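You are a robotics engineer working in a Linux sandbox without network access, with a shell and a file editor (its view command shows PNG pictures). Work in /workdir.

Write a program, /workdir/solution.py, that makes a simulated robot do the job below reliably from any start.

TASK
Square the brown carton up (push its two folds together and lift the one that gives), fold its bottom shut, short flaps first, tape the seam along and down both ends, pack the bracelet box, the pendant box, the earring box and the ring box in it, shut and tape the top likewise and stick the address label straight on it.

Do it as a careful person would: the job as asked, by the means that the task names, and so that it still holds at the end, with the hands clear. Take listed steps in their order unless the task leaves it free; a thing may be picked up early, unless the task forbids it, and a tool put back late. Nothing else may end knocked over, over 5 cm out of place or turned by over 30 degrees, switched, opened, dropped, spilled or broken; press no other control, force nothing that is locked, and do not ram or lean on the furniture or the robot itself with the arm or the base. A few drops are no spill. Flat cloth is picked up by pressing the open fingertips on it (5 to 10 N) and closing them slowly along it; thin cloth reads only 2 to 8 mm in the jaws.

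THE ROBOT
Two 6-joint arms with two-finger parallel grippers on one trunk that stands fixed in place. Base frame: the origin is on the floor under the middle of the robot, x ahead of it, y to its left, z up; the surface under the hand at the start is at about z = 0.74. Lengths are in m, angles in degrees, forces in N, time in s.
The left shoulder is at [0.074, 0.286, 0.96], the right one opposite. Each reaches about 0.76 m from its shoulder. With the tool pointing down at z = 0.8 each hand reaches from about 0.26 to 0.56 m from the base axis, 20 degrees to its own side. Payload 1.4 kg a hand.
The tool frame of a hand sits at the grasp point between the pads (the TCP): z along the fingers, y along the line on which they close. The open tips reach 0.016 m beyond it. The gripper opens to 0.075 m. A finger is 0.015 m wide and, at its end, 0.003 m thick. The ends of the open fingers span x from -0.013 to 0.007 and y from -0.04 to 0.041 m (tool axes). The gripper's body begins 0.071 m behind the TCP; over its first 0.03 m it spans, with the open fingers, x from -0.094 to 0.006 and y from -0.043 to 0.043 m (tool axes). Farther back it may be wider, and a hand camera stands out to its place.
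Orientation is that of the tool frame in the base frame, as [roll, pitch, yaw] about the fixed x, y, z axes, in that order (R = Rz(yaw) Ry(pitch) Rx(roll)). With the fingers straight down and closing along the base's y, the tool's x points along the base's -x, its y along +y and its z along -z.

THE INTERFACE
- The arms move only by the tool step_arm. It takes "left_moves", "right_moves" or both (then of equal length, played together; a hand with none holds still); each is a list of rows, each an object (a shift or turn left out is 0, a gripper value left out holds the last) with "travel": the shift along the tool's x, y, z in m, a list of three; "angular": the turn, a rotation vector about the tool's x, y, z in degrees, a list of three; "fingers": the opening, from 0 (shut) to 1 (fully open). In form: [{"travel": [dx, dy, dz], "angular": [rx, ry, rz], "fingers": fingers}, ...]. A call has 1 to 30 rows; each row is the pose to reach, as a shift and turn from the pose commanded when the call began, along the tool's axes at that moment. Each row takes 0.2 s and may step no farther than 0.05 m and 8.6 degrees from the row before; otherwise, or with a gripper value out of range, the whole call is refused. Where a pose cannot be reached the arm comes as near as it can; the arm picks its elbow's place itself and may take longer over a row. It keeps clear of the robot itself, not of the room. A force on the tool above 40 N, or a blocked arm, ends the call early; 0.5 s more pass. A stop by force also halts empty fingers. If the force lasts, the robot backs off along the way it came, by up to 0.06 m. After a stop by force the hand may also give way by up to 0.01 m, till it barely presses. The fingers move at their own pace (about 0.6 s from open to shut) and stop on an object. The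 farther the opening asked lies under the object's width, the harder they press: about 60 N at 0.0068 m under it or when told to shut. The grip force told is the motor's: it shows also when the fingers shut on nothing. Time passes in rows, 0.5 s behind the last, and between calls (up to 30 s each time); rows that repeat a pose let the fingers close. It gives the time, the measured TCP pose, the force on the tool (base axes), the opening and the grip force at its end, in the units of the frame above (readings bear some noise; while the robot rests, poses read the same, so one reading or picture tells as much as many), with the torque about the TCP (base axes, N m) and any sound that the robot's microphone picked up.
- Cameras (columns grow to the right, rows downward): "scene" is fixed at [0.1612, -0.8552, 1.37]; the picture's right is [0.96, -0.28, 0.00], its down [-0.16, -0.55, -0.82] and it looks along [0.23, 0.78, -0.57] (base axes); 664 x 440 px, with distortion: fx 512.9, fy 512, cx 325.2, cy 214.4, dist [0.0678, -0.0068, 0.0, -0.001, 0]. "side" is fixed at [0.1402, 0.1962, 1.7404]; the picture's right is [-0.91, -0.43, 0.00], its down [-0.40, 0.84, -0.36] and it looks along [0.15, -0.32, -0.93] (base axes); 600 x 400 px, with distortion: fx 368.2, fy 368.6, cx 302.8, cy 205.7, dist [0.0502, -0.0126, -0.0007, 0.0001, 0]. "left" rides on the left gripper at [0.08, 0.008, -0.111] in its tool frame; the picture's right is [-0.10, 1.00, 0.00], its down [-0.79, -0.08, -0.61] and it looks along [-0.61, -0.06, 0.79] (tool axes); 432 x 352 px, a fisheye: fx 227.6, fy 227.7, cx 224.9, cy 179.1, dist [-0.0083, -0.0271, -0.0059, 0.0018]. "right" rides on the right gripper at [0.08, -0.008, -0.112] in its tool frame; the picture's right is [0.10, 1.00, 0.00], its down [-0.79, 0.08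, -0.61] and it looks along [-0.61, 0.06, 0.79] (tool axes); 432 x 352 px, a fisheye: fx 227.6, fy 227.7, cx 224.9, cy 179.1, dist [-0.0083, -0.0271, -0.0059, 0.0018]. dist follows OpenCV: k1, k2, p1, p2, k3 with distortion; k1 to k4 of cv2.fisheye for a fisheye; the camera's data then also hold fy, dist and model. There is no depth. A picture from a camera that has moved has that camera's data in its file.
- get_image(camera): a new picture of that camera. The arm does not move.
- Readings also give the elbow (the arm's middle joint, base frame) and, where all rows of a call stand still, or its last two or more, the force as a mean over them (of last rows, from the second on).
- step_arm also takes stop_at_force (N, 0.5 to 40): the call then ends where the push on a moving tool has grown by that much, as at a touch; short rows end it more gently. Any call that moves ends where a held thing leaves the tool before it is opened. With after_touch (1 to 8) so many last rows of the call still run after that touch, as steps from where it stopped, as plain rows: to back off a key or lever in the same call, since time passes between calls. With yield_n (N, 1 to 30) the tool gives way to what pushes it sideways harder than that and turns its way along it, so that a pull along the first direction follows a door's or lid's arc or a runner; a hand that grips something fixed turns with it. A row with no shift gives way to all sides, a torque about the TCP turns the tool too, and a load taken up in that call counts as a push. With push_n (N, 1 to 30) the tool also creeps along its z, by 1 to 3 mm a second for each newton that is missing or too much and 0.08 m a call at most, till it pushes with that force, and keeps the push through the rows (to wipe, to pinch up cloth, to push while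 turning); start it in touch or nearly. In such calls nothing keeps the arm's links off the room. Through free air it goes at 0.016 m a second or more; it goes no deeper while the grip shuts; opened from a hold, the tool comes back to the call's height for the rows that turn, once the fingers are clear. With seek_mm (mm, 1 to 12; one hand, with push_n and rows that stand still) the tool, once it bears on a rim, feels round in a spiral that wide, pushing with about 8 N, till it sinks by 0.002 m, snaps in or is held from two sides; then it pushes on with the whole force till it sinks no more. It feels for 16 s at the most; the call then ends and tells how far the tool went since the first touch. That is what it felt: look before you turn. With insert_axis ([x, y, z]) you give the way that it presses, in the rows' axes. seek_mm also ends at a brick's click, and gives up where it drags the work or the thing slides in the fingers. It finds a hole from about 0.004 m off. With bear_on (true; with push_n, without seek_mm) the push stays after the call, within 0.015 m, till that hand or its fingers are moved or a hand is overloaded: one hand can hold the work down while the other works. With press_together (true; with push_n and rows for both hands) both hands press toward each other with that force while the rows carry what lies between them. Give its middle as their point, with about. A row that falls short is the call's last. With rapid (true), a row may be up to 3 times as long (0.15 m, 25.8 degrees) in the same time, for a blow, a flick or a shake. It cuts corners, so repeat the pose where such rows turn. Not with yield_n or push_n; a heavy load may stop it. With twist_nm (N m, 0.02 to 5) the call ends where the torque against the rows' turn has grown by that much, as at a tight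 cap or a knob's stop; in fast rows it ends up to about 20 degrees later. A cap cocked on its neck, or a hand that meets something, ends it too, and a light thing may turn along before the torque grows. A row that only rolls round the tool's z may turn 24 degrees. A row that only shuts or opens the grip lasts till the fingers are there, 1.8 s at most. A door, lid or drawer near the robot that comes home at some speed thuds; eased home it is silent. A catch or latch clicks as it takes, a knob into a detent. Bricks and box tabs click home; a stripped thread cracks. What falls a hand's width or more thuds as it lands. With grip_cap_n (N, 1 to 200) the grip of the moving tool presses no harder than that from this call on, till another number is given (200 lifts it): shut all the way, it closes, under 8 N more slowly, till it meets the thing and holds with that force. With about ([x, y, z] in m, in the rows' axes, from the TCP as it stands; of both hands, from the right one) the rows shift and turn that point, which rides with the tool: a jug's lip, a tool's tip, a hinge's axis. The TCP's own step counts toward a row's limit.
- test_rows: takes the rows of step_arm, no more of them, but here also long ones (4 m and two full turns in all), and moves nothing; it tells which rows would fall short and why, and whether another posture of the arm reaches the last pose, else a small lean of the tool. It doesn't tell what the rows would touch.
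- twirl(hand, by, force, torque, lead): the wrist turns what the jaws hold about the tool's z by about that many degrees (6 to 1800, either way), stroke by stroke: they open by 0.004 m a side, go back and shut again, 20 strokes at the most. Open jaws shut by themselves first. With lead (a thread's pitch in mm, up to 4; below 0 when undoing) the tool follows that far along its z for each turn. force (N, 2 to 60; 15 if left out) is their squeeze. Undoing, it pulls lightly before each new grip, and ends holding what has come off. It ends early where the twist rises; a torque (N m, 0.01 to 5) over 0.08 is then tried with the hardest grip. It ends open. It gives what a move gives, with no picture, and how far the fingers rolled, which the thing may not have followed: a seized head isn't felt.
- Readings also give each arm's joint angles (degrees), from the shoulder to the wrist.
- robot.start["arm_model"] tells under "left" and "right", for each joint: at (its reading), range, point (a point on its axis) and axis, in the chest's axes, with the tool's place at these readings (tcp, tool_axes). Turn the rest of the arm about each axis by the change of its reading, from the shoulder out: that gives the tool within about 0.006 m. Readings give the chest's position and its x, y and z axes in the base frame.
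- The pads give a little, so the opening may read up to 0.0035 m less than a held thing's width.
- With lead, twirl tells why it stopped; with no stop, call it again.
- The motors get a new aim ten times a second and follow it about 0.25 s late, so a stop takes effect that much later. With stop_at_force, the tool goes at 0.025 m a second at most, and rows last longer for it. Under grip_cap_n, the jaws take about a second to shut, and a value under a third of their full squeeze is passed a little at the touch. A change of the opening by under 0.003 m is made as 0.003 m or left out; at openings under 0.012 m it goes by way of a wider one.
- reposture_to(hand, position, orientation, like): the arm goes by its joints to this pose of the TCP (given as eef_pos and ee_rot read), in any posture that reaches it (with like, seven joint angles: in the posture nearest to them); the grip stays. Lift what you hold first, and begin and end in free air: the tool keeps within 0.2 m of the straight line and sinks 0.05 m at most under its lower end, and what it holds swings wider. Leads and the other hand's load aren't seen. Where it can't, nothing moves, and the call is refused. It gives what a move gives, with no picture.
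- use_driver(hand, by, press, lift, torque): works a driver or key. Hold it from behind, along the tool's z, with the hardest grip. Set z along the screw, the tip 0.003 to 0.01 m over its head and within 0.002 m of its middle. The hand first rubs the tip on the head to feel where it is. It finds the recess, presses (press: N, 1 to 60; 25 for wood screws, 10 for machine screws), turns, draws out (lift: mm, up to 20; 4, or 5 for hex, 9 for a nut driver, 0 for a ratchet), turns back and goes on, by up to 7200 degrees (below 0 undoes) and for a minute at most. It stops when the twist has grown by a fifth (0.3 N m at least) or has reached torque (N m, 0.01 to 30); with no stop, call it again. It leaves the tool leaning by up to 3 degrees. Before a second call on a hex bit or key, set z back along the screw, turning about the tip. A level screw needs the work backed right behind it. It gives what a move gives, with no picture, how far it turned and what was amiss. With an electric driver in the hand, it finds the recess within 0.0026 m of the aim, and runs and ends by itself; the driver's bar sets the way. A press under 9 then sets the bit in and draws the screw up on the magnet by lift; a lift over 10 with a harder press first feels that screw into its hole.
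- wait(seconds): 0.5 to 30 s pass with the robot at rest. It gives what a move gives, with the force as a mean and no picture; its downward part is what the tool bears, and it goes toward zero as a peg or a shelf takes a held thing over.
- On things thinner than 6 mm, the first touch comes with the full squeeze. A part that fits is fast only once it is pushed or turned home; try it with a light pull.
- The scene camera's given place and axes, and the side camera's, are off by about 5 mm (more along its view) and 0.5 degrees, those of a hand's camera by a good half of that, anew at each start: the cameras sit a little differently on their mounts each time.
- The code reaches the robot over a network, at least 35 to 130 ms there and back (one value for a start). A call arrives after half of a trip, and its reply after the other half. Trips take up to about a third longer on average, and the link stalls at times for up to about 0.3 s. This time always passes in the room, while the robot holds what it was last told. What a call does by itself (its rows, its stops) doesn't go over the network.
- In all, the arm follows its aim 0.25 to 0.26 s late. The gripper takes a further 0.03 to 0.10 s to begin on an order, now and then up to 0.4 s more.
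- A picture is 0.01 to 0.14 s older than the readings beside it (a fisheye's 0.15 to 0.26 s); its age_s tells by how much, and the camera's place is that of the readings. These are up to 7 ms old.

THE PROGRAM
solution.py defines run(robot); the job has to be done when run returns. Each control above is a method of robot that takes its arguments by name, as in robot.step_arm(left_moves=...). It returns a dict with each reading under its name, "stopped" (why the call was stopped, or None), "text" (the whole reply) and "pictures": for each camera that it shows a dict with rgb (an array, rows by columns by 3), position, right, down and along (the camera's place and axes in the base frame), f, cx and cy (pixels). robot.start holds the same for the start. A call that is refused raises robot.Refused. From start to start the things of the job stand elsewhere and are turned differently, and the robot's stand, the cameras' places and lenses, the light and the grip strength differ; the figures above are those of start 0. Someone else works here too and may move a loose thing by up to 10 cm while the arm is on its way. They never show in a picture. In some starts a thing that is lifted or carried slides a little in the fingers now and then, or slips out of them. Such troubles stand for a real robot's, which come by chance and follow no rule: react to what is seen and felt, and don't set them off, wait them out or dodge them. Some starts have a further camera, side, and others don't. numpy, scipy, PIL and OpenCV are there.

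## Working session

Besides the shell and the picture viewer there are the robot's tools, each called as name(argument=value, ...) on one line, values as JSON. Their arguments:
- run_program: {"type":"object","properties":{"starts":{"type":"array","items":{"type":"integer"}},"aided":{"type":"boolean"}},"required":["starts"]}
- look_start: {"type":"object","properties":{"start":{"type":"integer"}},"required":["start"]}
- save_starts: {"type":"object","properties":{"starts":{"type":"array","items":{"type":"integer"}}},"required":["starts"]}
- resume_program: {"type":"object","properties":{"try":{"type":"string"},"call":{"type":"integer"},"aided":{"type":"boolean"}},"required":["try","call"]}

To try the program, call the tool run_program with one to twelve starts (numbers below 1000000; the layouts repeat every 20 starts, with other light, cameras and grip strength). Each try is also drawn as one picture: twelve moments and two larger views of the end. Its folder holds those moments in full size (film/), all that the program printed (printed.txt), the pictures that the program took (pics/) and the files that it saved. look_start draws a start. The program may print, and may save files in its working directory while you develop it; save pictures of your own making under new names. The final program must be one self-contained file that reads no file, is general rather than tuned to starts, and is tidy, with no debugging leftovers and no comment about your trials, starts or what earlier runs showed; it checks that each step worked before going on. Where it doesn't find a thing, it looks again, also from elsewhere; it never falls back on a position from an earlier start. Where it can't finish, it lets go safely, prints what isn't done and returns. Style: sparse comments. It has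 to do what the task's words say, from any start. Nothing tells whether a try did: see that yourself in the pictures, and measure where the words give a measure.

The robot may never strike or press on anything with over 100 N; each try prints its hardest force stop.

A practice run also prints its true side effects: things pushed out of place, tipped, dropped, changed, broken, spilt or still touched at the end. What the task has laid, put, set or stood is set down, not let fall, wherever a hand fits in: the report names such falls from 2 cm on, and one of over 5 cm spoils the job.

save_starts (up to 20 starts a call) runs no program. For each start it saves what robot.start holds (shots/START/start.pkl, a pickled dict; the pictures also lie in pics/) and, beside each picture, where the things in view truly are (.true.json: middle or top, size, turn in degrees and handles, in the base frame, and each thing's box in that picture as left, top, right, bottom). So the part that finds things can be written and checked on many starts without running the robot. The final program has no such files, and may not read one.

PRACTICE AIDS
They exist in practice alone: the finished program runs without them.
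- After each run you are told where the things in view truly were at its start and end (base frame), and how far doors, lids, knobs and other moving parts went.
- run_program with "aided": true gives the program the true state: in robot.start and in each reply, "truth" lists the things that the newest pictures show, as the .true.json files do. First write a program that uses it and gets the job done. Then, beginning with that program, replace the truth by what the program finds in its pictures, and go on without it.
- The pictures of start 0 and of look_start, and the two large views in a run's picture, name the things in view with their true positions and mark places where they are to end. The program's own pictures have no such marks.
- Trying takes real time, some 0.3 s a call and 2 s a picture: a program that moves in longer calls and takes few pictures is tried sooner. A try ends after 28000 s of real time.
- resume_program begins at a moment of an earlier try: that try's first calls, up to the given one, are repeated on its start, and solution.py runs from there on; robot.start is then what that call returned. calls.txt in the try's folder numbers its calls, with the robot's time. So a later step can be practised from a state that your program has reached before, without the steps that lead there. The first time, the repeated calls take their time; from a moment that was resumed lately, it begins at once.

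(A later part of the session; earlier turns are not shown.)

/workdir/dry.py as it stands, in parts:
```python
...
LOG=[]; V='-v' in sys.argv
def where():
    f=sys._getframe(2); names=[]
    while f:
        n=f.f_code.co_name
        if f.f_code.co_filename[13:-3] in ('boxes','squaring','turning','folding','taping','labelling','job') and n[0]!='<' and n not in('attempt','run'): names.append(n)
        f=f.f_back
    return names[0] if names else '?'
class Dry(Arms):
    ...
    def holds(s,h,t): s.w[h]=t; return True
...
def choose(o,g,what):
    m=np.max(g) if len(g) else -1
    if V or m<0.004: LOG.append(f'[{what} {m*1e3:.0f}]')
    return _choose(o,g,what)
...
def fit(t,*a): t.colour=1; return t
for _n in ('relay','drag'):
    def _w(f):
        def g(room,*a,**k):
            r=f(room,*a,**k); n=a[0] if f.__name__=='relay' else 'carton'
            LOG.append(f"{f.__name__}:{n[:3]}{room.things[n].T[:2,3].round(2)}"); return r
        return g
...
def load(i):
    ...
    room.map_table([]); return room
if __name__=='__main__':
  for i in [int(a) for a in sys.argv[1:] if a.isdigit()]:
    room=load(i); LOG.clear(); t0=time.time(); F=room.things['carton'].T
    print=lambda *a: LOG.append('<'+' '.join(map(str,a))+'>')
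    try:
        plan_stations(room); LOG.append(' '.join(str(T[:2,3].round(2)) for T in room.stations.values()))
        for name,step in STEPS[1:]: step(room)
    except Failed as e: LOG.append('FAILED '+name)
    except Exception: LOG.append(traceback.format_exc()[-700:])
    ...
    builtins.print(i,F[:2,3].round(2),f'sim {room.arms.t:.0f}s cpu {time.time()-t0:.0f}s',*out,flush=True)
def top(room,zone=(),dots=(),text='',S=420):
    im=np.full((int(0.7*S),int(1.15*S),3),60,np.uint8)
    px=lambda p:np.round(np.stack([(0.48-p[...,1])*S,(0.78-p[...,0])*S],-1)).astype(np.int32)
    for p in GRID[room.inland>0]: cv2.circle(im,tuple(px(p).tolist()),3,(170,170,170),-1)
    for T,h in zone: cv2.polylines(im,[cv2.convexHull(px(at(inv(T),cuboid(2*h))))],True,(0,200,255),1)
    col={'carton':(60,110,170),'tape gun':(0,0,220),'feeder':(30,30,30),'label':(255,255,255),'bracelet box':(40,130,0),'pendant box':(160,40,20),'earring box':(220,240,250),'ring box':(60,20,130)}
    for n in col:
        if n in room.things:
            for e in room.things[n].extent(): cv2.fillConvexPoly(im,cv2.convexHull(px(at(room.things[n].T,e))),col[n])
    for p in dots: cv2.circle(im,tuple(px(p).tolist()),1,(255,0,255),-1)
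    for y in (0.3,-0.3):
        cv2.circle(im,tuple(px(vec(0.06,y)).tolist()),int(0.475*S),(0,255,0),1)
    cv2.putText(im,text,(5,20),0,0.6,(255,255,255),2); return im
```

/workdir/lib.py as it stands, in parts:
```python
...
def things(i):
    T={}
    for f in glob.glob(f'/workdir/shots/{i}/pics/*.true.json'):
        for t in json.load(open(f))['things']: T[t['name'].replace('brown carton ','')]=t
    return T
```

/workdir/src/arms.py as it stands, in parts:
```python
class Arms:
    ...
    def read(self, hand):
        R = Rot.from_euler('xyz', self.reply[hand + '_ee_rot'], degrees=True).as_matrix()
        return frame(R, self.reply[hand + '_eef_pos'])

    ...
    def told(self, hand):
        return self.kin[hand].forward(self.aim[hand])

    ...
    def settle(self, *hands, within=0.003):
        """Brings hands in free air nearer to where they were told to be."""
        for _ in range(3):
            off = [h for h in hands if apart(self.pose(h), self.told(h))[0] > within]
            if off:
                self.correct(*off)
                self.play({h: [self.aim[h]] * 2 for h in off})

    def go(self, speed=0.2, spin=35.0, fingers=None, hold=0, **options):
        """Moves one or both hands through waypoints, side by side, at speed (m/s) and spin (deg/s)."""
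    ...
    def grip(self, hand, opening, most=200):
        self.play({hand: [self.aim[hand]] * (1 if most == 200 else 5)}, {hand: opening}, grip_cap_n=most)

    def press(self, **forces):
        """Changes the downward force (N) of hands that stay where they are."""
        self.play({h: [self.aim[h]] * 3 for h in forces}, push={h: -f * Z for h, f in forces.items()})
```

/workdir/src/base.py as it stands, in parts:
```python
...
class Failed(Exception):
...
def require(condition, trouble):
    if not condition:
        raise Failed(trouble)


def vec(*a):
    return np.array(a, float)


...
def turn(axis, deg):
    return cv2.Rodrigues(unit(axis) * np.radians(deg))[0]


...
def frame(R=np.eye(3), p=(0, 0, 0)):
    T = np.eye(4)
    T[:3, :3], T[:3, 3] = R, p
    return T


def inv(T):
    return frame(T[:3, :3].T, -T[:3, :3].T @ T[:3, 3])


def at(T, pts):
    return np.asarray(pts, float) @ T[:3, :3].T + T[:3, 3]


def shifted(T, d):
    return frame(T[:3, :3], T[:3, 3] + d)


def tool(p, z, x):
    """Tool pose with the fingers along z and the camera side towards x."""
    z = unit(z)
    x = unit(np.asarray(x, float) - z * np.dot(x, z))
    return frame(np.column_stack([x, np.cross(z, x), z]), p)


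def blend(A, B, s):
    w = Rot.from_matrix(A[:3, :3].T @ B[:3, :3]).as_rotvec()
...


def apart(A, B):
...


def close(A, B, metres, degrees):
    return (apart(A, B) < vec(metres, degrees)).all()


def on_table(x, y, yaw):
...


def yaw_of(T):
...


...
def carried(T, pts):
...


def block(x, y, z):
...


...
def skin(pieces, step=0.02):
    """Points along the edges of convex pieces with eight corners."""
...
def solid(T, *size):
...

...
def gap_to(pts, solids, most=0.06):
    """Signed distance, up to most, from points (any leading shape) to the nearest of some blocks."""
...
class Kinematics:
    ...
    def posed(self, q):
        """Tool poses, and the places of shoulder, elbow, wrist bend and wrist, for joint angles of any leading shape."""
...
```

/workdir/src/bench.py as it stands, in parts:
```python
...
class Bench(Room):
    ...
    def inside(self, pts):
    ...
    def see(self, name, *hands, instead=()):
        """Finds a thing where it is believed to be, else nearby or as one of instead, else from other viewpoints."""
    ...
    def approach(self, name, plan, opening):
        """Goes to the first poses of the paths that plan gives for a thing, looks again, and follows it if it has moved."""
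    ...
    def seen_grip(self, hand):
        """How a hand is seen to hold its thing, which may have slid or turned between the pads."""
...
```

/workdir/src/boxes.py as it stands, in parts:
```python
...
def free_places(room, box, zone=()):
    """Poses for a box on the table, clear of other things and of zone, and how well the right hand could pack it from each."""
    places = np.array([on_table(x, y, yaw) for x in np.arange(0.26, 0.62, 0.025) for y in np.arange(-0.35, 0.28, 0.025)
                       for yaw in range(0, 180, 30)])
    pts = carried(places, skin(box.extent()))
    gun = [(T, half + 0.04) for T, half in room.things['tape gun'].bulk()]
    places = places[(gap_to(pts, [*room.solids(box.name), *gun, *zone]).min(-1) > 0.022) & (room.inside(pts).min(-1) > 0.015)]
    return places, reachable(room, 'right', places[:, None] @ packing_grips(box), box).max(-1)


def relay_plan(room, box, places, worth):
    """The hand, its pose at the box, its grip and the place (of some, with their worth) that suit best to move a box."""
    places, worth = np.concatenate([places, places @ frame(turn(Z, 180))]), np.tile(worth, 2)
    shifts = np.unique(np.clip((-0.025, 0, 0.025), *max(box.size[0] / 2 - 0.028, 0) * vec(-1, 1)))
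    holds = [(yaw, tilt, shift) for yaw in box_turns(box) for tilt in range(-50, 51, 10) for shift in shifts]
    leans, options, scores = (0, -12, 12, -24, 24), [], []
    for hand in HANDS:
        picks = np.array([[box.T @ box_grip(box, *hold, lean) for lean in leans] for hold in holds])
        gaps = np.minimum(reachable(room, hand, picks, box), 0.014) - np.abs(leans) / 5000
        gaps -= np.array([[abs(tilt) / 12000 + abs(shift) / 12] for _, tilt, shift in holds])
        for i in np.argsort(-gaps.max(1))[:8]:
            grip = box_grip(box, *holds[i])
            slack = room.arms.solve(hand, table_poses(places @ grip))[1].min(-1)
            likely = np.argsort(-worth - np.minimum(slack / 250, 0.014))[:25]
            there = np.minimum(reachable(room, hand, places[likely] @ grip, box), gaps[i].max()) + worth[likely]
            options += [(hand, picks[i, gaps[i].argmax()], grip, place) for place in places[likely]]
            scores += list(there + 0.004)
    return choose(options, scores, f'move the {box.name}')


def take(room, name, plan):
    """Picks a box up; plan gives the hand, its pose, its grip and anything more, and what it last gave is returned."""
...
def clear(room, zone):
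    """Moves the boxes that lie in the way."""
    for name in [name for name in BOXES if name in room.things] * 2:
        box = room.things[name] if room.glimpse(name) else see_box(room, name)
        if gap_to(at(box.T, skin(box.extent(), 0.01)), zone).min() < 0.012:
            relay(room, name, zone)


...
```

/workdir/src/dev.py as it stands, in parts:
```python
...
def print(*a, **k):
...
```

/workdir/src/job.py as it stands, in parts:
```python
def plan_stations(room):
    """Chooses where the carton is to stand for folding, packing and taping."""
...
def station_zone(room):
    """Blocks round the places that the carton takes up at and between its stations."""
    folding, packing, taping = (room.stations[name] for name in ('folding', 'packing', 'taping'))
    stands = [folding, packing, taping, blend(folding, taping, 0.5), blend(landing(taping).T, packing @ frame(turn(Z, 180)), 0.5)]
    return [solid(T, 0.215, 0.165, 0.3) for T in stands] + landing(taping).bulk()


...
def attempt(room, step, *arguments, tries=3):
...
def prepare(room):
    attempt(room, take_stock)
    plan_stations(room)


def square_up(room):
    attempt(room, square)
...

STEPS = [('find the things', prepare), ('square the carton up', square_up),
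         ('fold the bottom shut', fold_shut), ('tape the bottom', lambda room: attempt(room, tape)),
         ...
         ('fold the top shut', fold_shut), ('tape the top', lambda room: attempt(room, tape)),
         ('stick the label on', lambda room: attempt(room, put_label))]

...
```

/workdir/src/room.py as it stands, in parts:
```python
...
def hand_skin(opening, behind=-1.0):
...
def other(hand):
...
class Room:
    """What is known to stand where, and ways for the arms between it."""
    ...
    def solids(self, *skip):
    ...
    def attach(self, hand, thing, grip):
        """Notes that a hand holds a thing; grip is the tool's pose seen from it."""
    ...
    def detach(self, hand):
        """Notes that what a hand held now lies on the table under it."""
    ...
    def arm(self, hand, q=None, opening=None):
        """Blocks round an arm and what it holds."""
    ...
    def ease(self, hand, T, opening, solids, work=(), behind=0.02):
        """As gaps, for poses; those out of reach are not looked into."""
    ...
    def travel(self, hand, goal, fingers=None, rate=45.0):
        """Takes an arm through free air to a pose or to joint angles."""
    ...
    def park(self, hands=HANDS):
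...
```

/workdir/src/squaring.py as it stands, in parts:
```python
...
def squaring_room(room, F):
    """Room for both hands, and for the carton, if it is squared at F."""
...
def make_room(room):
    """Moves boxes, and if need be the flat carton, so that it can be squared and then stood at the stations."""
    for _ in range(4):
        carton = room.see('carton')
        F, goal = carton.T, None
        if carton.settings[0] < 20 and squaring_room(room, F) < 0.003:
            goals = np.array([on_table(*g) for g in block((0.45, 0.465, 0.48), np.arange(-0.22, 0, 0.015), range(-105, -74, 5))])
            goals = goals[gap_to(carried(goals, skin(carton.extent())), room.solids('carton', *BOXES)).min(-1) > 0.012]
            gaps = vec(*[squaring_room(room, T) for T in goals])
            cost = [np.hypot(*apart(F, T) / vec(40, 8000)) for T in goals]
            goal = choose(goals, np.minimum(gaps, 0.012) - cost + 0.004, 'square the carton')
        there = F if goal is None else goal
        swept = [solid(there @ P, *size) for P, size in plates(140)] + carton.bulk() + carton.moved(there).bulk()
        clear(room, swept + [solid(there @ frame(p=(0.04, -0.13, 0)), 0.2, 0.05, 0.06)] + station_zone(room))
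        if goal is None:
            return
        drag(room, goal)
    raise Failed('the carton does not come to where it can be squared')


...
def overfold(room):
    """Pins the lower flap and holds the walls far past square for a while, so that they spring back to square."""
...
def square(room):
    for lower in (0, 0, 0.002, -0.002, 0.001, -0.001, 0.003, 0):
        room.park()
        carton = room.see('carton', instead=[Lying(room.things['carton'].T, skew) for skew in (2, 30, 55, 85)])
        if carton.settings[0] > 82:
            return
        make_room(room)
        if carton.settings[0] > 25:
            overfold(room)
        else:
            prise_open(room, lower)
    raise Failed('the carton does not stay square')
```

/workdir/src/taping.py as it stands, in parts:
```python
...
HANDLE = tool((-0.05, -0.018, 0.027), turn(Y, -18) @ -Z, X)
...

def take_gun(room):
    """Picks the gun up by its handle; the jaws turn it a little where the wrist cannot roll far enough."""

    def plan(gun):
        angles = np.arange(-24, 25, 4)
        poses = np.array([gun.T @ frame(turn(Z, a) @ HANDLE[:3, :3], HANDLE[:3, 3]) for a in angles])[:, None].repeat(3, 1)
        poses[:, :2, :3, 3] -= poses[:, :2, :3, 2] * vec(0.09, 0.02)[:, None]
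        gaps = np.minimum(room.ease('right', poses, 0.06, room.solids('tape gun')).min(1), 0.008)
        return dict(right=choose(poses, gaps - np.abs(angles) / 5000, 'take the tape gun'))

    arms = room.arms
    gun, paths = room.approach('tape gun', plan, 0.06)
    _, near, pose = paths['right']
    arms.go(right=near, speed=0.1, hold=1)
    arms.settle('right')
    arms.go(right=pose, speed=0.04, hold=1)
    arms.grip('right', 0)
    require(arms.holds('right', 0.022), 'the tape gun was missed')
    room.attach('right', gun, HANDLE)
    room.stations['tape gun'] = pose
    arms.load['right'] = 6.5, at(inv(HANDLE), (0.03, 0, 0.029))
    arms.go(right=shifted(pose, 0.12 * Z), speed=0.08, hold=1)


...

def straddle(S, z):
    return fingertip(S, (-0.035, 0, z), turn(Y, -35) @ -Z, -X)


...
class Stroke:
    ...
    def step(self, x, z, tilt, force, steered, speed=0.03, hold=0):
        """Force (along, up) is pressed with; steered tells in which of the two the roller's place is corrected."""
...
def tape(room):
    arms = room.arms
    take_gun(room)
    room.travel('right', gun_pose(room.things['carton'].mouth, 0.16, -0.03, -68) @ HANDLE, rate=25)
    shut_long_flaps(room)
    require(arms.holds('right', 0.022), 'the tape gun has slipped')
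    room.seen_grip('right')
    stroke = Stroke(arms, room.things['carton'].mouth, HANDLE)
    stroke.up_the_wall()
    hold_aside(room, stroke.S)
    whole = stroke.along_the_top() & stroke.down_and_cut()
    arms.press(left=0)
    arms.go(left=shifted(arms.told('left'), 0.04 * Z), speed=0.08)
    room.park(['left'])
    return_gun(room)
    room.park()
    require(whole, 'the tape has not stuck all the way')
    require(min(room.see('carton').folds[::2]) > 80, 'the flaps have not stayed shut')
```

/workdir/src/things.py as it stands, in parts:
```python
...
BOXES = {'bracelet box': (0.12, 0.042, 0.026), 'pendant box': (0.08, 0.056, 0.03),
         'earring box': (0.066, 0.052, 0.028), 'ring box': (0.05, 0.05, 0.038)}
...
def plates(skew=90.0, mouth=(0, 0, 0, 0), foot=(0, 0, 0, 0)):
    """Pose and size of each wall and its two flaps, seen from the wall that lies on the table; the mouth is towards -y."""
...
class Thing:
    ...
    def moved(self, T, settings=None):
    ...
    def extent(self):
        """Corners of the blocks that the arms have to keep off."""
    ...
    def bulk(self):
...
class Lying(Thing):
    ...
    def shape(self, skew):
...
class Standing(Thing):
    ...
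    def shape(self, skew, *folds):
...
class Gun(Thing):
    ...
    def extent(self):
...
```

View /workdir/v/a.png

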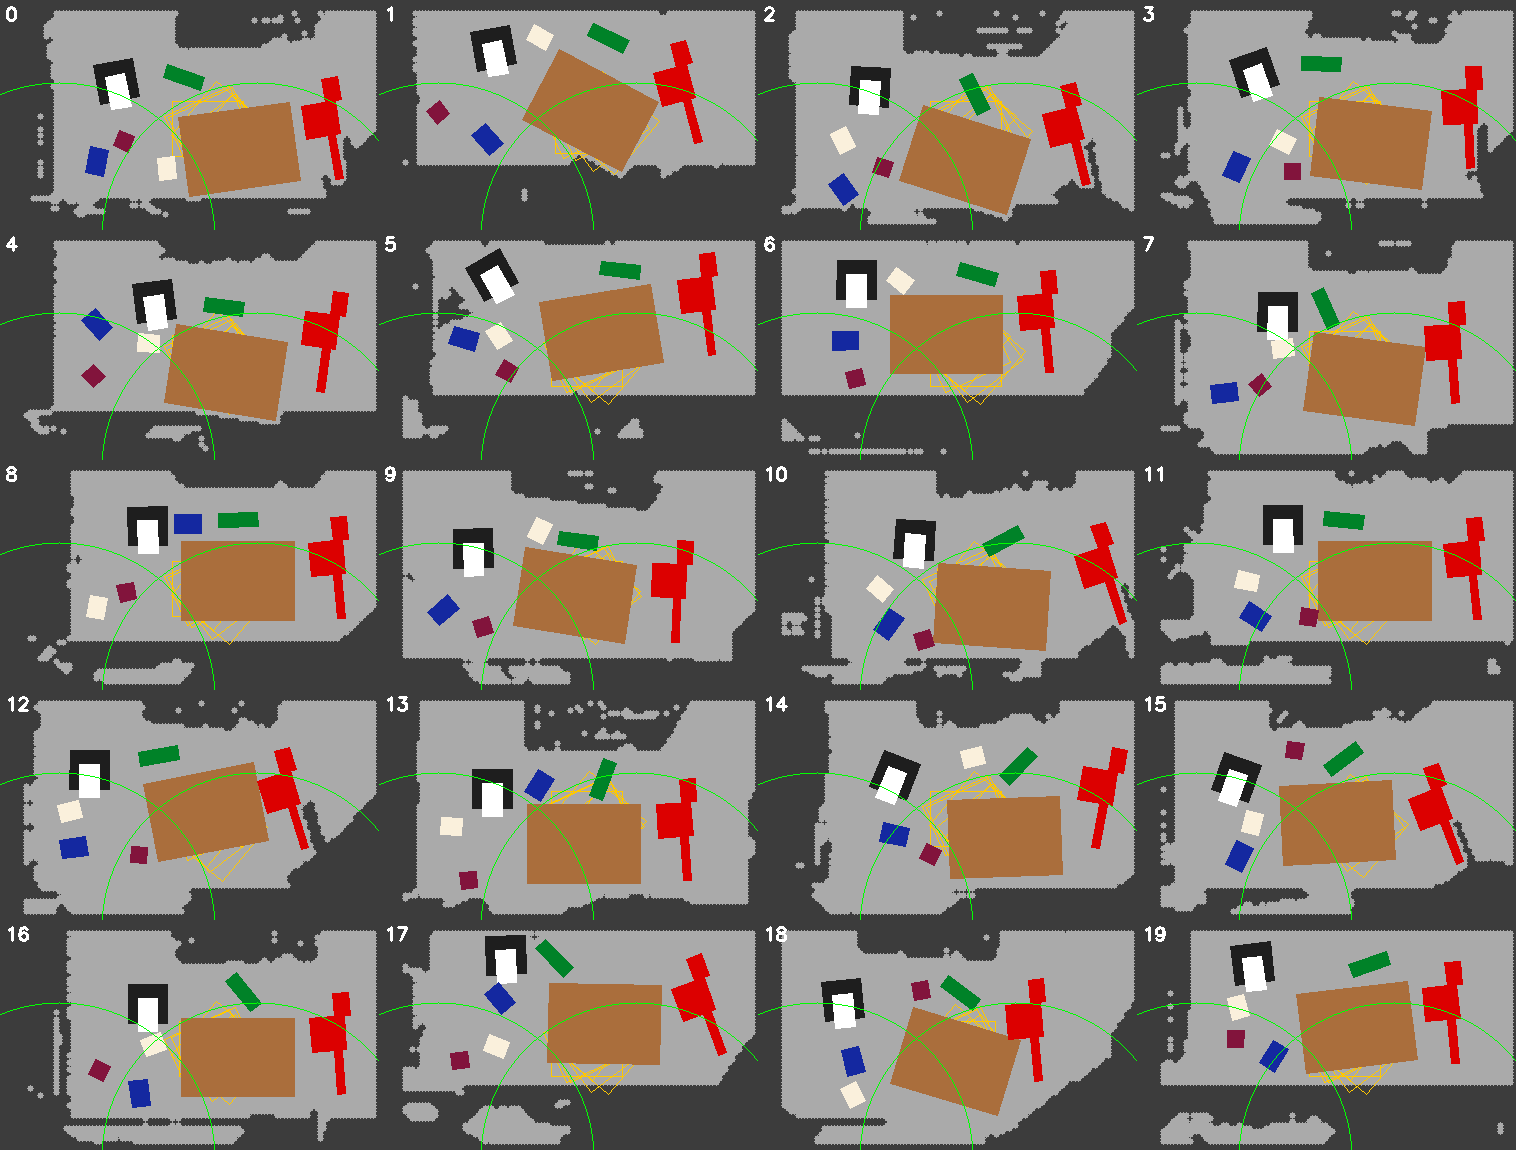

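```bash
cd /workdir && python3 - <<'E'
p='src/squaring.py'; s=open(p).read()
s=s.replace("""        swept = [solid(there @ P, *size) for P, size in plates(140)] + carton.bulk() + carton.moved(there).bulk()
""","""        swept = [solid(there @ P, *size) for P, size in plates(140)]
        swept += [s for k in (0.5, 1) if goal is not None for s in carton.moved(blend(F, goal, k)).bulk()]
""")
open(p,'w').write(s)
p='src/boxes.py'; s=open(p).read()
s=s.replace("np.arange(0.26, 0.62, 0.025) for y in np.arange(-0.35, 0.28, 0.025)","np.arange(0.235, 0.67, 0.025) for y in np.arange(-0.35, 0.33, 0.025)")
s=s.replace("zone).min() < 0.012","zone).min() < 0.006")
open(p,'w').write(s)
p='src/job.py'; s=open(p).read()
s=s.replace("solid(T, 0.215, 0.165, 0.3)","solid(T, 0.228, 0.178, 0.3)")
open(p,'w').write(s)
E
cat > t.py <<'E'
import sys; sys.argv=['x']; __name__='m'; exec(open('dry.py').read())
ims=[]
_fp=free_places
def free_places(room,box,zone=()):
    p,e=_fp(room,box,zone); global LAST; LAST=(box,zone,p,e); return p,e
for i in (1,2,18,9,6,13):
    room=load(i); plan_stations(room); LOG.clear()
    try: make_room(room)
    except Failed as e: print(i,e)
    print(i,*LOG)
    box,zone,p,e=LAST
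    im=top(room,zone,p[:,:3,3],f'{i} {box.name}',S=440)
    for q in p[e>0.008]: cv2.circle(im,(int((0.48-q[1,3])*440),int((0.78-q[0,3])*440)),3,(0,255,0),-1)
    ims.append(im)
cv2.imwrite('v/a.png',np.vstack([np.hstack(ims[k:k+3]) for k in range(0,6,3)]))
E
python3 t.py
```

```text
1 drag:car[ 0.48 -0.07]Traceback (most recent call last):
  File "/workdir/t.py", line 11, in <module>
    box,zone,p,e=LAST
                 ^^^^
NameError: name 'LAST' is not defined
```

View /workdir/v/a.png

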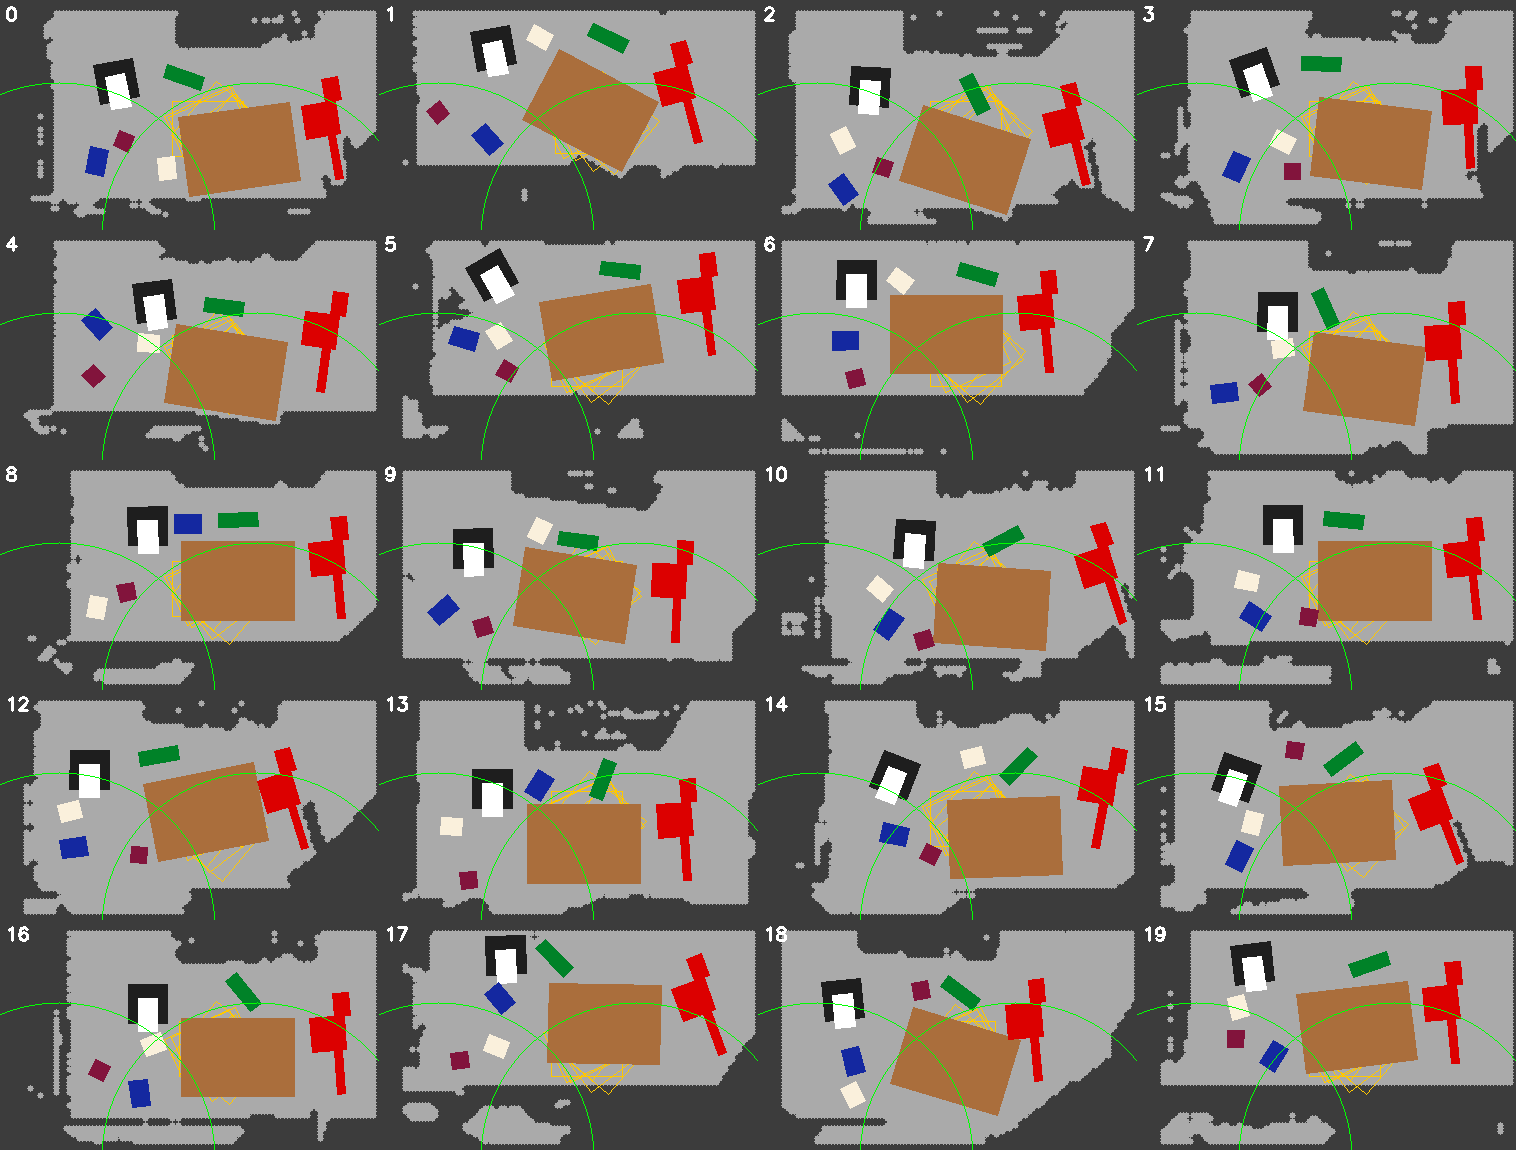

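```bash
cd /workdir && python3 - <<'E'
s=open('dry.py').read()
a=s.index("def top(room"); top=s[a:]; s=s[:a]
s=s.replace("if __name__=='__main__':",top+'''_fp=free_places; LAST=None
def free_places(room,box,zone=()):
    p,e=_fp(room,box,zone); global LAST; LAST=(box,zone,p,e); return p,e
def shot(room,i):
    box,zone,p,e=LAST or (room.things['carton'],(),np.zeros((0,4,4)),np.zeros(0))
    im=top(room,zone,p[:,:3,3],f'{i} {box.name}',S=440)
    for q in p[e>0.008]: cv2.circle(im,(int((0.48-q[1,3])*440),int((0.78-q[0,3])*440)),3,(0,255,0),-1)
    cv2.imwrite(f'/tmp/fail_{i:02d}.png',im)
if __name__=='__main__':''')
s=s.replace("except Failed as e: LOG.append('FAILED '+name)","except Failed as e: LOG.append('FAILED '+name); shot(room,i)")
s=s.replace("room=load(i); LOG.clear();","room=load(i); LOG.clear(); LAST=None;")
open('dry.py','w').write(s)
E
cat > dall.sh <<'E'
#!/bin/bash
# dall.sh layouts... : dry run on two cores
cd /workdir; rm -f /tmp/fail_*.png; a=(); b=(); k=0
for i in "$@"; do if ((k%2)); then b+=($i); else a+=($i); fi; ((k++)); done
python3 dry.py ${a[@]} > /tmp/d1.txt 2>&1 & python3 dry.py ${b[@]} > /tmp/d2.txt 2>&1; wait
cat /tmp/d1.txt /tmp/d2.txt | sed 's/\[ /[/g; s/  */ /g' | sort -n
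E
chmod +x dall.sh; ./dall.sh $(seq 0 19)
```

```text
 return np.asarray(v, float) / np.linalg.norm(v)
/workdir/src/base.py:34: RuntimeWarning: invalid value encountered in divide
0 [0.32 -0.18] sim 923s cpu 41s [0.39 -0.15] [0.4 -0.15] [0.4 -0.17] relay:bra[0.41 0.23] relay:ear[0.24 0.03] drag:car[0.45 -0.09] relay:bra[0.26 -0.23] relay:pen[0.26 0.15] !stick:r-16
1 [0.48 -0.1 ] sim 86s cpu 5s [0.4 -0.16] [0.42 -0.14] [0.43 -0.19] drag:car[0.48 -0.07] [move the earring box -28] <square: there is no room to move the earring box> FAILED square the carton up
2 [0.32 -0.08] sim 29s cpu 8s [0.39 -0.15] [0.4 -0.15] [0.4 -0.17] [move the bracelet box -5] <square: there is no room to move the bracelet box> FAILED square the carton up
3 [0.35 -0.16] sim 928s cpu 40s [0.39 -0.15] [0.4 -0.15] [0.4 -0.17] relay:bra[0.26 0.1 ] drag:car[0.48 -0.15] <pack: the right arm finds no free way> relay:pen[0.26 0.17] relay:ear[0.38 0.05] relay:rin[0.24 0. ] !stick:r-16
4 [0.36 -0.13] sim 301s cpu 12s [0.38 -0.15] [0.4 -0.15] [0.4 -0.17] relay:bra[0.31 0.05] drag:car[0.46 -0.18] [take the tape gun -20] <tape: there is no room to take the tape gun> FAILED tape the bottom
5 [0.46 -0.12] sim 879s cpu 37s [0.39 -0.15] [0.41 -0.15] [0.43 -0.17] [take the tape gun 3] relay:bra[0.46 -0.35] relay:pen[0.41 -0.35] relay:ear[0.46 0.05] !stick:r-16
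6 [0.46 -0.02] sim 281s cpu 12s [0.39 -0.15] [0.41 -0.15] [0.43 -0.15] drag:car[0.45 -0.03] [take the tape gun -48] <tape: there is no room to take the tape gun> FAILED tape the bottom
7 [0.34 -0.14] sim 178s cpu 11s [0.39 -0.15] [0.4 -0.15] [0.4 -0.17] [square the carton 0] relay:bra[0.43 0.18] [move the earring box 0] relay:ear[0.24 0.05] drag:car[0.45 -0.12] [square the carton 3] <square: the carton does not come to where it can be squared> FAILED square the carton up
8 [0.42 -0.17] sim 954s cpu 43s [0.39 -0.15] [0.4 -0.15] [0.4 -0.17] relay:bra[0.28 0.05] relay:pen[0.53 0.2 ] drag:car[0.46 -0.15] relay:bra[0.28 0.02] relay:pen[0.31 0.03] relay:ear[0.34 0.18] relay:rin[0.39 0.1 ] !stick:r-16
9 [0.38 -0.04] sim 319s cpu 17s [0.39 -0.15] [0.4 -0.15] [0.4 -0.13] [move the bracelet box -1] relay:bra[0.23 0.27] relay:ear[0.64 0.3 ] drag:car[0.48 -0.01] [take the tape gun -9] <tape: there is no room to take the tape gun> FAILED tape the bottom
10 [0.34 -0.16] sim 898s cpu 36s [0.37 -0.17] [0.39 -0.15] [0.4 -0.17] relay:bra[0.31 0.2 ] drag:car[0.46 -0.18] relay:ear[0.36 0.1 ] relay:rin[0.23 -0.02] !stick:r-16
11 [0.42 -0.17] sim 986s cpu 45s [0.39 -0.15] [0.4 -0.15] [0.4 -0.17] relay:bra[0.41 0.05] relay:rin[0.28 0.03] drag:car[0.46 -0.18] <pack: the right arm finds no free way> relay:bra[0.56 -0.27] relay:pen[0.31 0.13] relay:ear[0.36 0.15] relay:rin[0.33 0.03] !stick:r-16
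12 [0.4 -0.07] sim 928s cpu 41s [0.39 -0.15] [0.4 -0.15] [0.38 -0.15] relay:bra[0.31 0.15] drag:car[0.48 -0.03] relay:pen[0.33 0.18] relay:ear[0.33 0.17] relay:rin[0.26 0.05] [fold a flap 1] !stick:r-18
13 [0.32 -0.07] sim 933s cpu 44s [0.39 -0.15] [0.4 -0.15] [0.4 -0.15] relay:bra[0.31 0.15] relay:pen[0.59 0.25] drag:car[0.48 -0.07] !overfold:r-31 [take the tape gun -1] !take_gun:r-4 !return_gun:r-4 relay:pen[0.34 0.08] relay:ear[0.29 0.13] relay:rin[0.24 0.18] [fold a flap 3] [take the tape gun 1] !take_gun:r-4 !return_gun:r-4 [take the label -5] <put_label: there is no room to take the label> FAILED stick the label on
14 [0.33 -0.2 ] sim 342s cpu 18s [0.39 -0.15] [0.4 -0.15] [0.4 -0.17] relay:bra[0.26 0.18] relay:ear[0.23 0.07] relay:rin[0.24 -0.02] drag:car[0.46 -0.22] [take the tape gun -9] <tape: there is no room to take the tape gun> FAILED tape the bottom
15 [0.37 -0.06] sim 917s cpu 40s [0.39 -0.15] [0.4 -0.15] [0.39 -0.16] relay:bra[0.61 -0.33] relay:ear[0.23 -0.35] relay:rin[0.23 0.1 ] drag:car[0.48 -0.04] relay:pen[0.34 0.15] [fold a flap 1] !stick:r-20
16 [0.36 -0.17] sim 960s cpu 42s [0.39 -0.17] [0.39 -0.15] [0.4 -0.17] relay:bra[0.41 0.13] [move the earring box 3] relay:ear[0.23 0.15] drag:car[0.48 -0.16] <pack: the right arm finds no free way> relay:bra[0.54 -0.3 ] relay:ear[0.26 0.1 ] relay:rin[0.33 0.18] [fold a flap 2] !stick:r-20
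17 [0.47 -0.13] sim 913s cpu 36s [0.39 -0.15] [0.41 -0.15] [0.43 -0.17] relay:bra[0.44 -0.35] relay:pen[0.34 0.03] relay:ear[0.39 0.13] relay:rin[0.34 0.2 ] !stick:r-16
18 [0.37 -0.05] sim 29s cpu 2s [0.39 -0.13] [0.4 -0.13] [0.39 -0.11] [square the carton -1] [move the bracelet box -87] <square: there is no room to move the bracelet box> FAILED square the carton up
19 [0.45 -0.12] sim 899s cpu 39s [0.39 -0.15] [0.41 -0.15] [0.43 -0.17] drag:car[0.46 -0.13] [take the tape gun 2] relay:bra[0.34 -0.33] relay:ear[0.46 0.05] relay:rin[0.38 0.15] !stick:r-16
```

```bash
cd /workdir && python3 - <<'E'
p='src/taping.py'; s=open(p).read()
a=s.index("def take_gun("); b=s.index("def straddle")
s=s[:a]+'''def gun_room(room, poses):
    """Room for the right hand on its way down to the gun's handle, for poses of any leading shape."""
    poses = np.repeat(poses[..., None, :, :], 2, -3)
    poses[..., 0, :3, 3] -= 0.09 * poses[..., 0, :3, 2]
    return room.ease('right', poses, 0.06, room.solids('tape gun')).min(-1)


def take_gun(room, grip=HANDLE, lift=0.12):
    """Picks the gun up by its handle; the jaws turn it a little where the wrist cannot roll far enough."""

    def plan(gun):
        angles = np.arange(-16, 17, 4)
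        poses = np.array([gun.T @ frame(turn(Z, a) @ grip[:3, :3], grip[:3, 3]) for a in angles])
        pose = choose(poses, np.minimum(gun_room(room, poses), 0.008) - np.abs(angles) / 5000, 'take the tape gun')
        return dict(right=[shifted(pose, -back * pose[:3, 2]) for back in (0.09, 0.02, 0)])

    arms = room.arms
    gun, paths = room.approach('tape gun', plan, 0.06)
    _, near, pose = paths['right']
    arms.go(right=near, speed=0.1, hold=1)
    arms.settle('right')
    arms.go(right=pose, speed=0.04, hold=1)
    arms.grip('right', 0)
    require(arms.holds('right', 0.022), 'the tape gun was missed')
    room.attach('right', gun, grip)
    room.stations['tape gun'] = pose @ inv(grip)
    arms.load['right'] = 6.5, at(inv(grip), (0.03, 0, 0.029))
    arms.go(right=shifted(pose, lift * Z), speed=0.08, hold=1)


def return_gun(room):
    arms, pose = room.arms, room.stations['tape gun'] @ room.held['right'][1]
    if arms.told('right')[2, 3] > pose[2, 3] + 0.03:
        room.travel('right', shifted(pose, 0.1 * Z), rate=25)
    arms.go(right=shifted(pose, 0.018 * Z), speed=0.07, spin=20, hold=1)
    arms.settle('right')
    arms.go(right=pose, speed=0.03, hold=1)
    room.detach('right')
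    arms.press(right=0)
    arms.grip('right', 0.06)
    arms.go(right=shifted(pose, -0.09 * pose[:3, 2]), speed=0.1, hold=1)


def move_gun(room, goal):
    """Carries the gun low over the table, with the wrist the other way round than for taping."""
    for _ in range(3):
        gun = room.things['tape gun']
        if close(gun.T, goal, 0.02, 8):
            return
        grips = np.array([tool(HANDLE[:3, 3], turn(Y, -tilt) @ -Z, -X) for tilt in range(-10, 21, 5)])
        gaps = np.minimum(gun_room(room, gun.T @ grips), gun_room(room, goal @ grips))
        free = gap_to(carried(grips, hand_skin(0.06, 0.02)), gun.moved(np.eye(4)).bulk()).min(-1)
        take_gun(room, choose(grips, np.minimum(gaps, free), 'move the tape gun'), 0.018)
        room.stations['tape gun'] = goal
        return_gun(room)
        room.see('tape gun', 'right')
    raise Failed('the tape gun does not come to its place')


def holster(room):
    """A place for the gun, near where it lies, that is out of the carton's way and where it is easy to take."""
    gun = room.things['tape gun']
    moves = block(np.arange(-0.06, 0.061, 0.02), np.arange(-0.2, 0.001, 0.02), range(0, 46, 5))
    places = np.array([on_table(*(vec(*gun.T[:2, 3], yaw_of(gun.T)) + m)) for m in moves])
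    pts = carried(places, skin(gun.extent()))
    gaps = np.min([gun_room(room, places @ HANDLE), room.inside(pts).min(-1), np.full(len(moves), 0.02)], axis=0)
    cost = np.linalg.norm(moves / (1, 1, 400), axis=1) / 50 + np.maximum(pts[..., 1].max(-1) + 0.43, 0) / 10
    return places[np.argmax(gaps - cost)]


'''+s[b:]
s=s.replace("    room.seen_grip('right')\n","")
open(p,'w').write(s)
p='src/job.py'; s=open(p).read()
s=s.replace("""    attempt(room, take_stock)
    plan_stations(room)
""","""    attempt(room, take_stock)
    room.stations['home'] = room.things['tape gun'].T
    attempt(room, move_gun, holster(room))
    plan_stations(room)
""")
s=s.replace("""lambda room: attempt(room, put_label))]""","""lambda room: attempt(room, put_label)),
         ('put the tape gun back', tidy_up)]""")
s=s.replace("STEPS = [","""def tidy_up(room):
    attempt(room, move_gun, room.stations['home'])
    room.park()


STEPS = [""")
open(p,'w').write(s)
p='src/squaring.py'; s=open(p).read()
s=s.replace("""            goal = choose(goals, np.minimum(gaps, 0.012) - cost + 0.004, 'square the carton')
""","""            if gaps.max(initial=-1) > squaring_room(room, F) + 0.003:
                goal = choose(goals, np.minimum(gaps, 0.012) - cost + 0.004, 'square the carton')
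""")
s=s.replace("""        make_room(room)
        if carton.settings[0] > 25:
            overfold(room)
        else:
            prise_open""","""        if carton.settings[0] > 25:
            overfold(room)
        else:
            make_room(room)
            prise_open""")
s=s.replace("if carton.settings[0] < 20 and squaring_room(room, F) < 0.003:","if squaring_room(room, F) < 0.003:")
open(p,'w').write(s)
s=open('dry.py').read()
s=s.replace("plan_stations(room); LOG.append(' '.join(str(T[:2,3].round(2)) for T in room.stations.values()))\n        for name,step in STEPS[1:]: step(room)","take_stock=lambda r:None\n        for name,step in STEPS: step(room)")
s=s.replace("for _n in ('relay','drag'):","for _n in ('relay','drag','move_gun'):").replace("""n=a[0] if f.__name__=='relay' else 'carton'""","""n=a[0] if f.__name__=='relay' else 'carton' if f.__name__=='drag' else 'tape gun'""")
s=s.replace("""LOG.append(f"{f.__name__}:{n[:3]}{room.things[n].T[:2,3].round(2)}"); return r""","""LOG.append(f"{n[:3]}>{room.things[n].T[0,3]*100:.0f},{room.things[n].T[1,3]*100:.0f},{yaw_of(room.things[n].T):.0f}"); return r""")
open('dry.py','w').write(s)
E
./dall.sh $(seq 0 19)
```

```text
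0 [0.32 -0.18] sim 923s cpu 44s tap>39,-50,10 bra>41,23,60 ear>24,3,-0 car>45,-9,-80 bra>26,-23,90 pen>26,15,150 !stick:r-16 tap>38,-50,14
1 [0.48 -0.1 ] sim 45s cpu 14s tap>49,-53,25 [move the earring box -5] <square: there is no room to move the earring box> FAILED square the carton up
2 [0.32 -0.08] sim 956s cpu 46s tap>43,-54,19 bra>39,10,90 car>46,-15,-100 bra>26,-3,-120 pen>26,-0,60 ear>36,17,-0 !stick:r-18 tap>37,-46,14
3 [0.35 -0.16] sim 984s cpu 45s tap>48,-51,47 bra>26,10,-30 ear>39,10,120 car>46,-13,-95 <pack: the right arm finds no free way> pen>26,17,150 ear>38,10,-30 rin>24,0,-150 !stick:r-16 tap>42,-51,2
4 [0.36 -0.13] sim 957s cpu 42s tap>40,-51,17 [square the carton 3] bra>31,5,0 [move the earring box 3] ear>43,7,150 car>46,-16,-105 pen>31,10,-60 rin>34,20,-150 !stick:r-20 tap>44,-49,-8
5 [0.46 -0.12] sim 910s cpu 39s tap>53,-53,27 bra>61,-30,-120 pen>53,-30,60 ear>46,5,150 !stick:r-16 tap>55,-49,7
6 [0.46 -0.02] sim 972s cpu 46s tap>52,-45,35 [move the earring box -3] ear>38,30,60 car>48,-9,-95 bra>46,5,-30 pen>43,7,150 ear>43,7,150 rin>33,17,90 !stick:r-16 tap>50,-37,5
7 [0.34 -0.14] sim 949s cpu 41s tap>41,-52,18 bra>43,18,-150 [move the earring box 0] ear>24,5,-60 car>46,-13,-100 bra>26,-25,-90 pen>24,18,150 !stick:r-12 tap>41,-46,3
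8 [0.42 -0.17] sim 985s cpu 47s tap>47,-52,25 bra>28,5,-90 pen>53,20,-120 car>46,-15,-95 bra>28,2,-90 pen>31,3,-150 ear>34,18,120 rin>38,10,60 !stick:r-16 tap>45,-52,5
9 [0.38 -0.04] sim 959s cpu 49s tap>44,-50,23 bra>28,-35,-30 ear>36,15,-0 car>46,-9,-95 pen>26,5,-90 rin>29,15,120 !stick:r-18 tap>38,-40,-2
10 [0.34 -0.16] sim 898s cpu 39s tap>43,-56,18 bra>31,20,-180 car>46,-18,-100 ear>36,10,150 rin>23,-2,-120 !stick:r-16
11 [0.42 -0.17] sim 43s cpu 6s tap>45,-52,21 [move the bracelet box -24] <square: there is no room to move the bracelet box> FAILED square the carton up
12 [0.4 -0.07] sim 948s cpu 46s tap>50,-44,42 bra>26,-35,-60 car>48,-7,-95 pen>33,18,120 ear>33,17,0 rin>26,5,0 !stick:r-18 tap>44,-38,17
13 [0.32 -0.07] sim 942s cpu 50s [move the tape gun 4] tap>36,-52,9 bra>31,15,0 pen>59,25,-0 car>45,-7,-80 pen>34,8,-30 ear>29,13,120 rin>24,18,-30 [take the label -5] <put_label: there is no room to take the label> FAILED stick the label on
14 [0.33 -0.2 ] sim 947s cpu 40s tap>42,-55,15 bra>26,18,150 ear>23,7,150 rin>24,-2,-120 car>46,-15,-95 pen>36,8,150 !stick:r-20 tap>46,-55,-10
15 [0.37 -0.06] sim 958s cpu 49s tap>45,-53,21 bra>34,27,60 rin>23,10,60 car>46,-10,-90 bra>29,-0,-120 pen>31,2,-150 !stick:r-20 tap>39,-43,21
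16 [0.36 -0.17] sim 992s cpu 45s tap>38,-52,15 bra>41,13,30 [move the earring box 3] ear>23,15,0 car>46,-15,-100 <pack: the right arm finds no free way> bra>53,-32,60 ear>26,10,-30 rin>33,18,-90 [fold a flap 2] !stick:r-20 tap>40,-52,5
17 [0.47 -0.13] sim 944s cpu 41s tap>55,-51,30 bra>49,-33,60 pen>34,3,90 ear>39,13,120 rin>34,20,120 !stick:r-16 tap>51,-49,20
18 [0.37 -0.05] sim 973s cpu 45s tap>48,-44,35 [move the bracelet box 1] bra>29,-35,150 rin>23,10,60 car>46,-7,-95 <pack: the right arm finds no free way> pen>36,15,-60 ear>33,17,-60 !stick:r-18 tap>44,-34,5
19 [0.45 -0.12] sim 927s cpu 37s tap>50,-53,25 pen>36,10,-30 bra>61,-30,-120 ear>46,5,150 rin>39,15,-150 !stick:r-16 tap>50,-45,5
```

```bash
cd /workdir && python3 - <<'E'
p='src/boxes.py'; s=open(p).read()
s=s.replace("""            likely = np.argsort(-worth - np.minimum(slack / 250, 0.014))[:25]
""","""            ranked = np.argsort(-worth - np.minimum(slack / 250, 0.014))[:1 + (slack > 0).sum()]
            likely = np.r_[ranked[:15], ranked[15::1 + len(ranked) // 25]]
""")
open(p,'w').write(s)
p='src/squaring.py'; s=open(p).read()
s=s.replace("""            cost = [np.hypot(*apart(F, T) / vec(40, 8000)) for T in goals]
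""","""            boxes = np.array([at(room.things[name].T, room.things[name].extent()[0]) for name in BOXES])
            cost = [np.hypot(*apart(F, T) / vec(40, 8000)) + 0.003 * (gap_to(boxes, carton.moved(T).bulk()).min(1) < 0.006).sum() for T in goals]
""")
open(p,'w').write(s)
E
cat > t.py <<'E'
import sys; sys.argv=['x']; __name__='m'; exec(open('dry.py').read())
take_stock=lambda r:None
_route=Room.route
def route(s,hand,goal,opening,margin=0.035):
    try: return _route(s,hand,goal,opening,margin)
    except Failed:
        q=np.array([s.arms.aim[hand],goal]); print('NOWAY',where(),hand,q.round(0),s.arms.kin[hand].posed(q)[0][:,:3,3],[ (n,s.gaps(hand,q,opening,t.bulk())) for n,t in s.things.items()],s.gaps(hand,q,opening,s.arm(other(hand))),s.held.keys()); raise
Room.route=route
for i in (3,16,18):
    room=load(i)
    for name,step in STEPS[:7]: step(room)
E
python3 t.py
```

```text
NOWAY put right [[ 53.  46.  75.  60.  80.  83.]
 [  6.  -4. 146.  37.  80.  96.]] [[ 0.265  0.097  0.837]
 [ 0.26  -0.206  0.837]] [('carton', array([0.02, 0.02])), ('label', array([0.02, 0.02])), ('feeder', array([0.02, 0.02])), ('pendant box', array([0.02, 0.02])), ('ring box', array([0.02, 0.02])), ('earring box', array([0.02, 0.02])), ('tape gun', array([0.02, 0.02]))] [0.02 0.02] dict_keys(['right'])
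pack: the right arm finds no free way
NOWAY put right [[  53.   48.   73.   31.  101.   20.]
 [ -11.   -2.  143.   46.   61. -102.]] [[ 0.394  0.116  0.833]
 [ 0.26  -0.293  0.833]] [('carton', array([0.02, 0.02])), ('label', array([0.02, 0.02])), ('feeder', array([0.02, 0.02])), ('pendant box', array([0.02, 0.02])), ('ring box', array([0.02, 0.02])), ('earring box', array([0.02, 0.02])), ('tape gun', array([0.02, 0.02]))] [0.02 0.02] dict_keys(['right'])
pack: the right arm finds no free way
NOWAY stow right [[-18.  25. 112.  56.  87.  12.]
 [ 14.  25.  83.  75.  75.  78.]] [[ 0.298 -0.357  0.837]
 [ 0.391 -0.132  0.959]] [('carton', array([0.02, 0.02])), ('label', array([0.02, 0.02])), ('feeder', array([0.02, 0.02])), ('pendant box', array([0.02, 0.02])), ('earring box', array([0.02, 0.02])), ('ring box', array([0.02, 0.02])), ('tape gun', array([0.02, 0.02]))] [0.02 0.02] dict_keys(['right'])
pack: the right arm finds no free way
```

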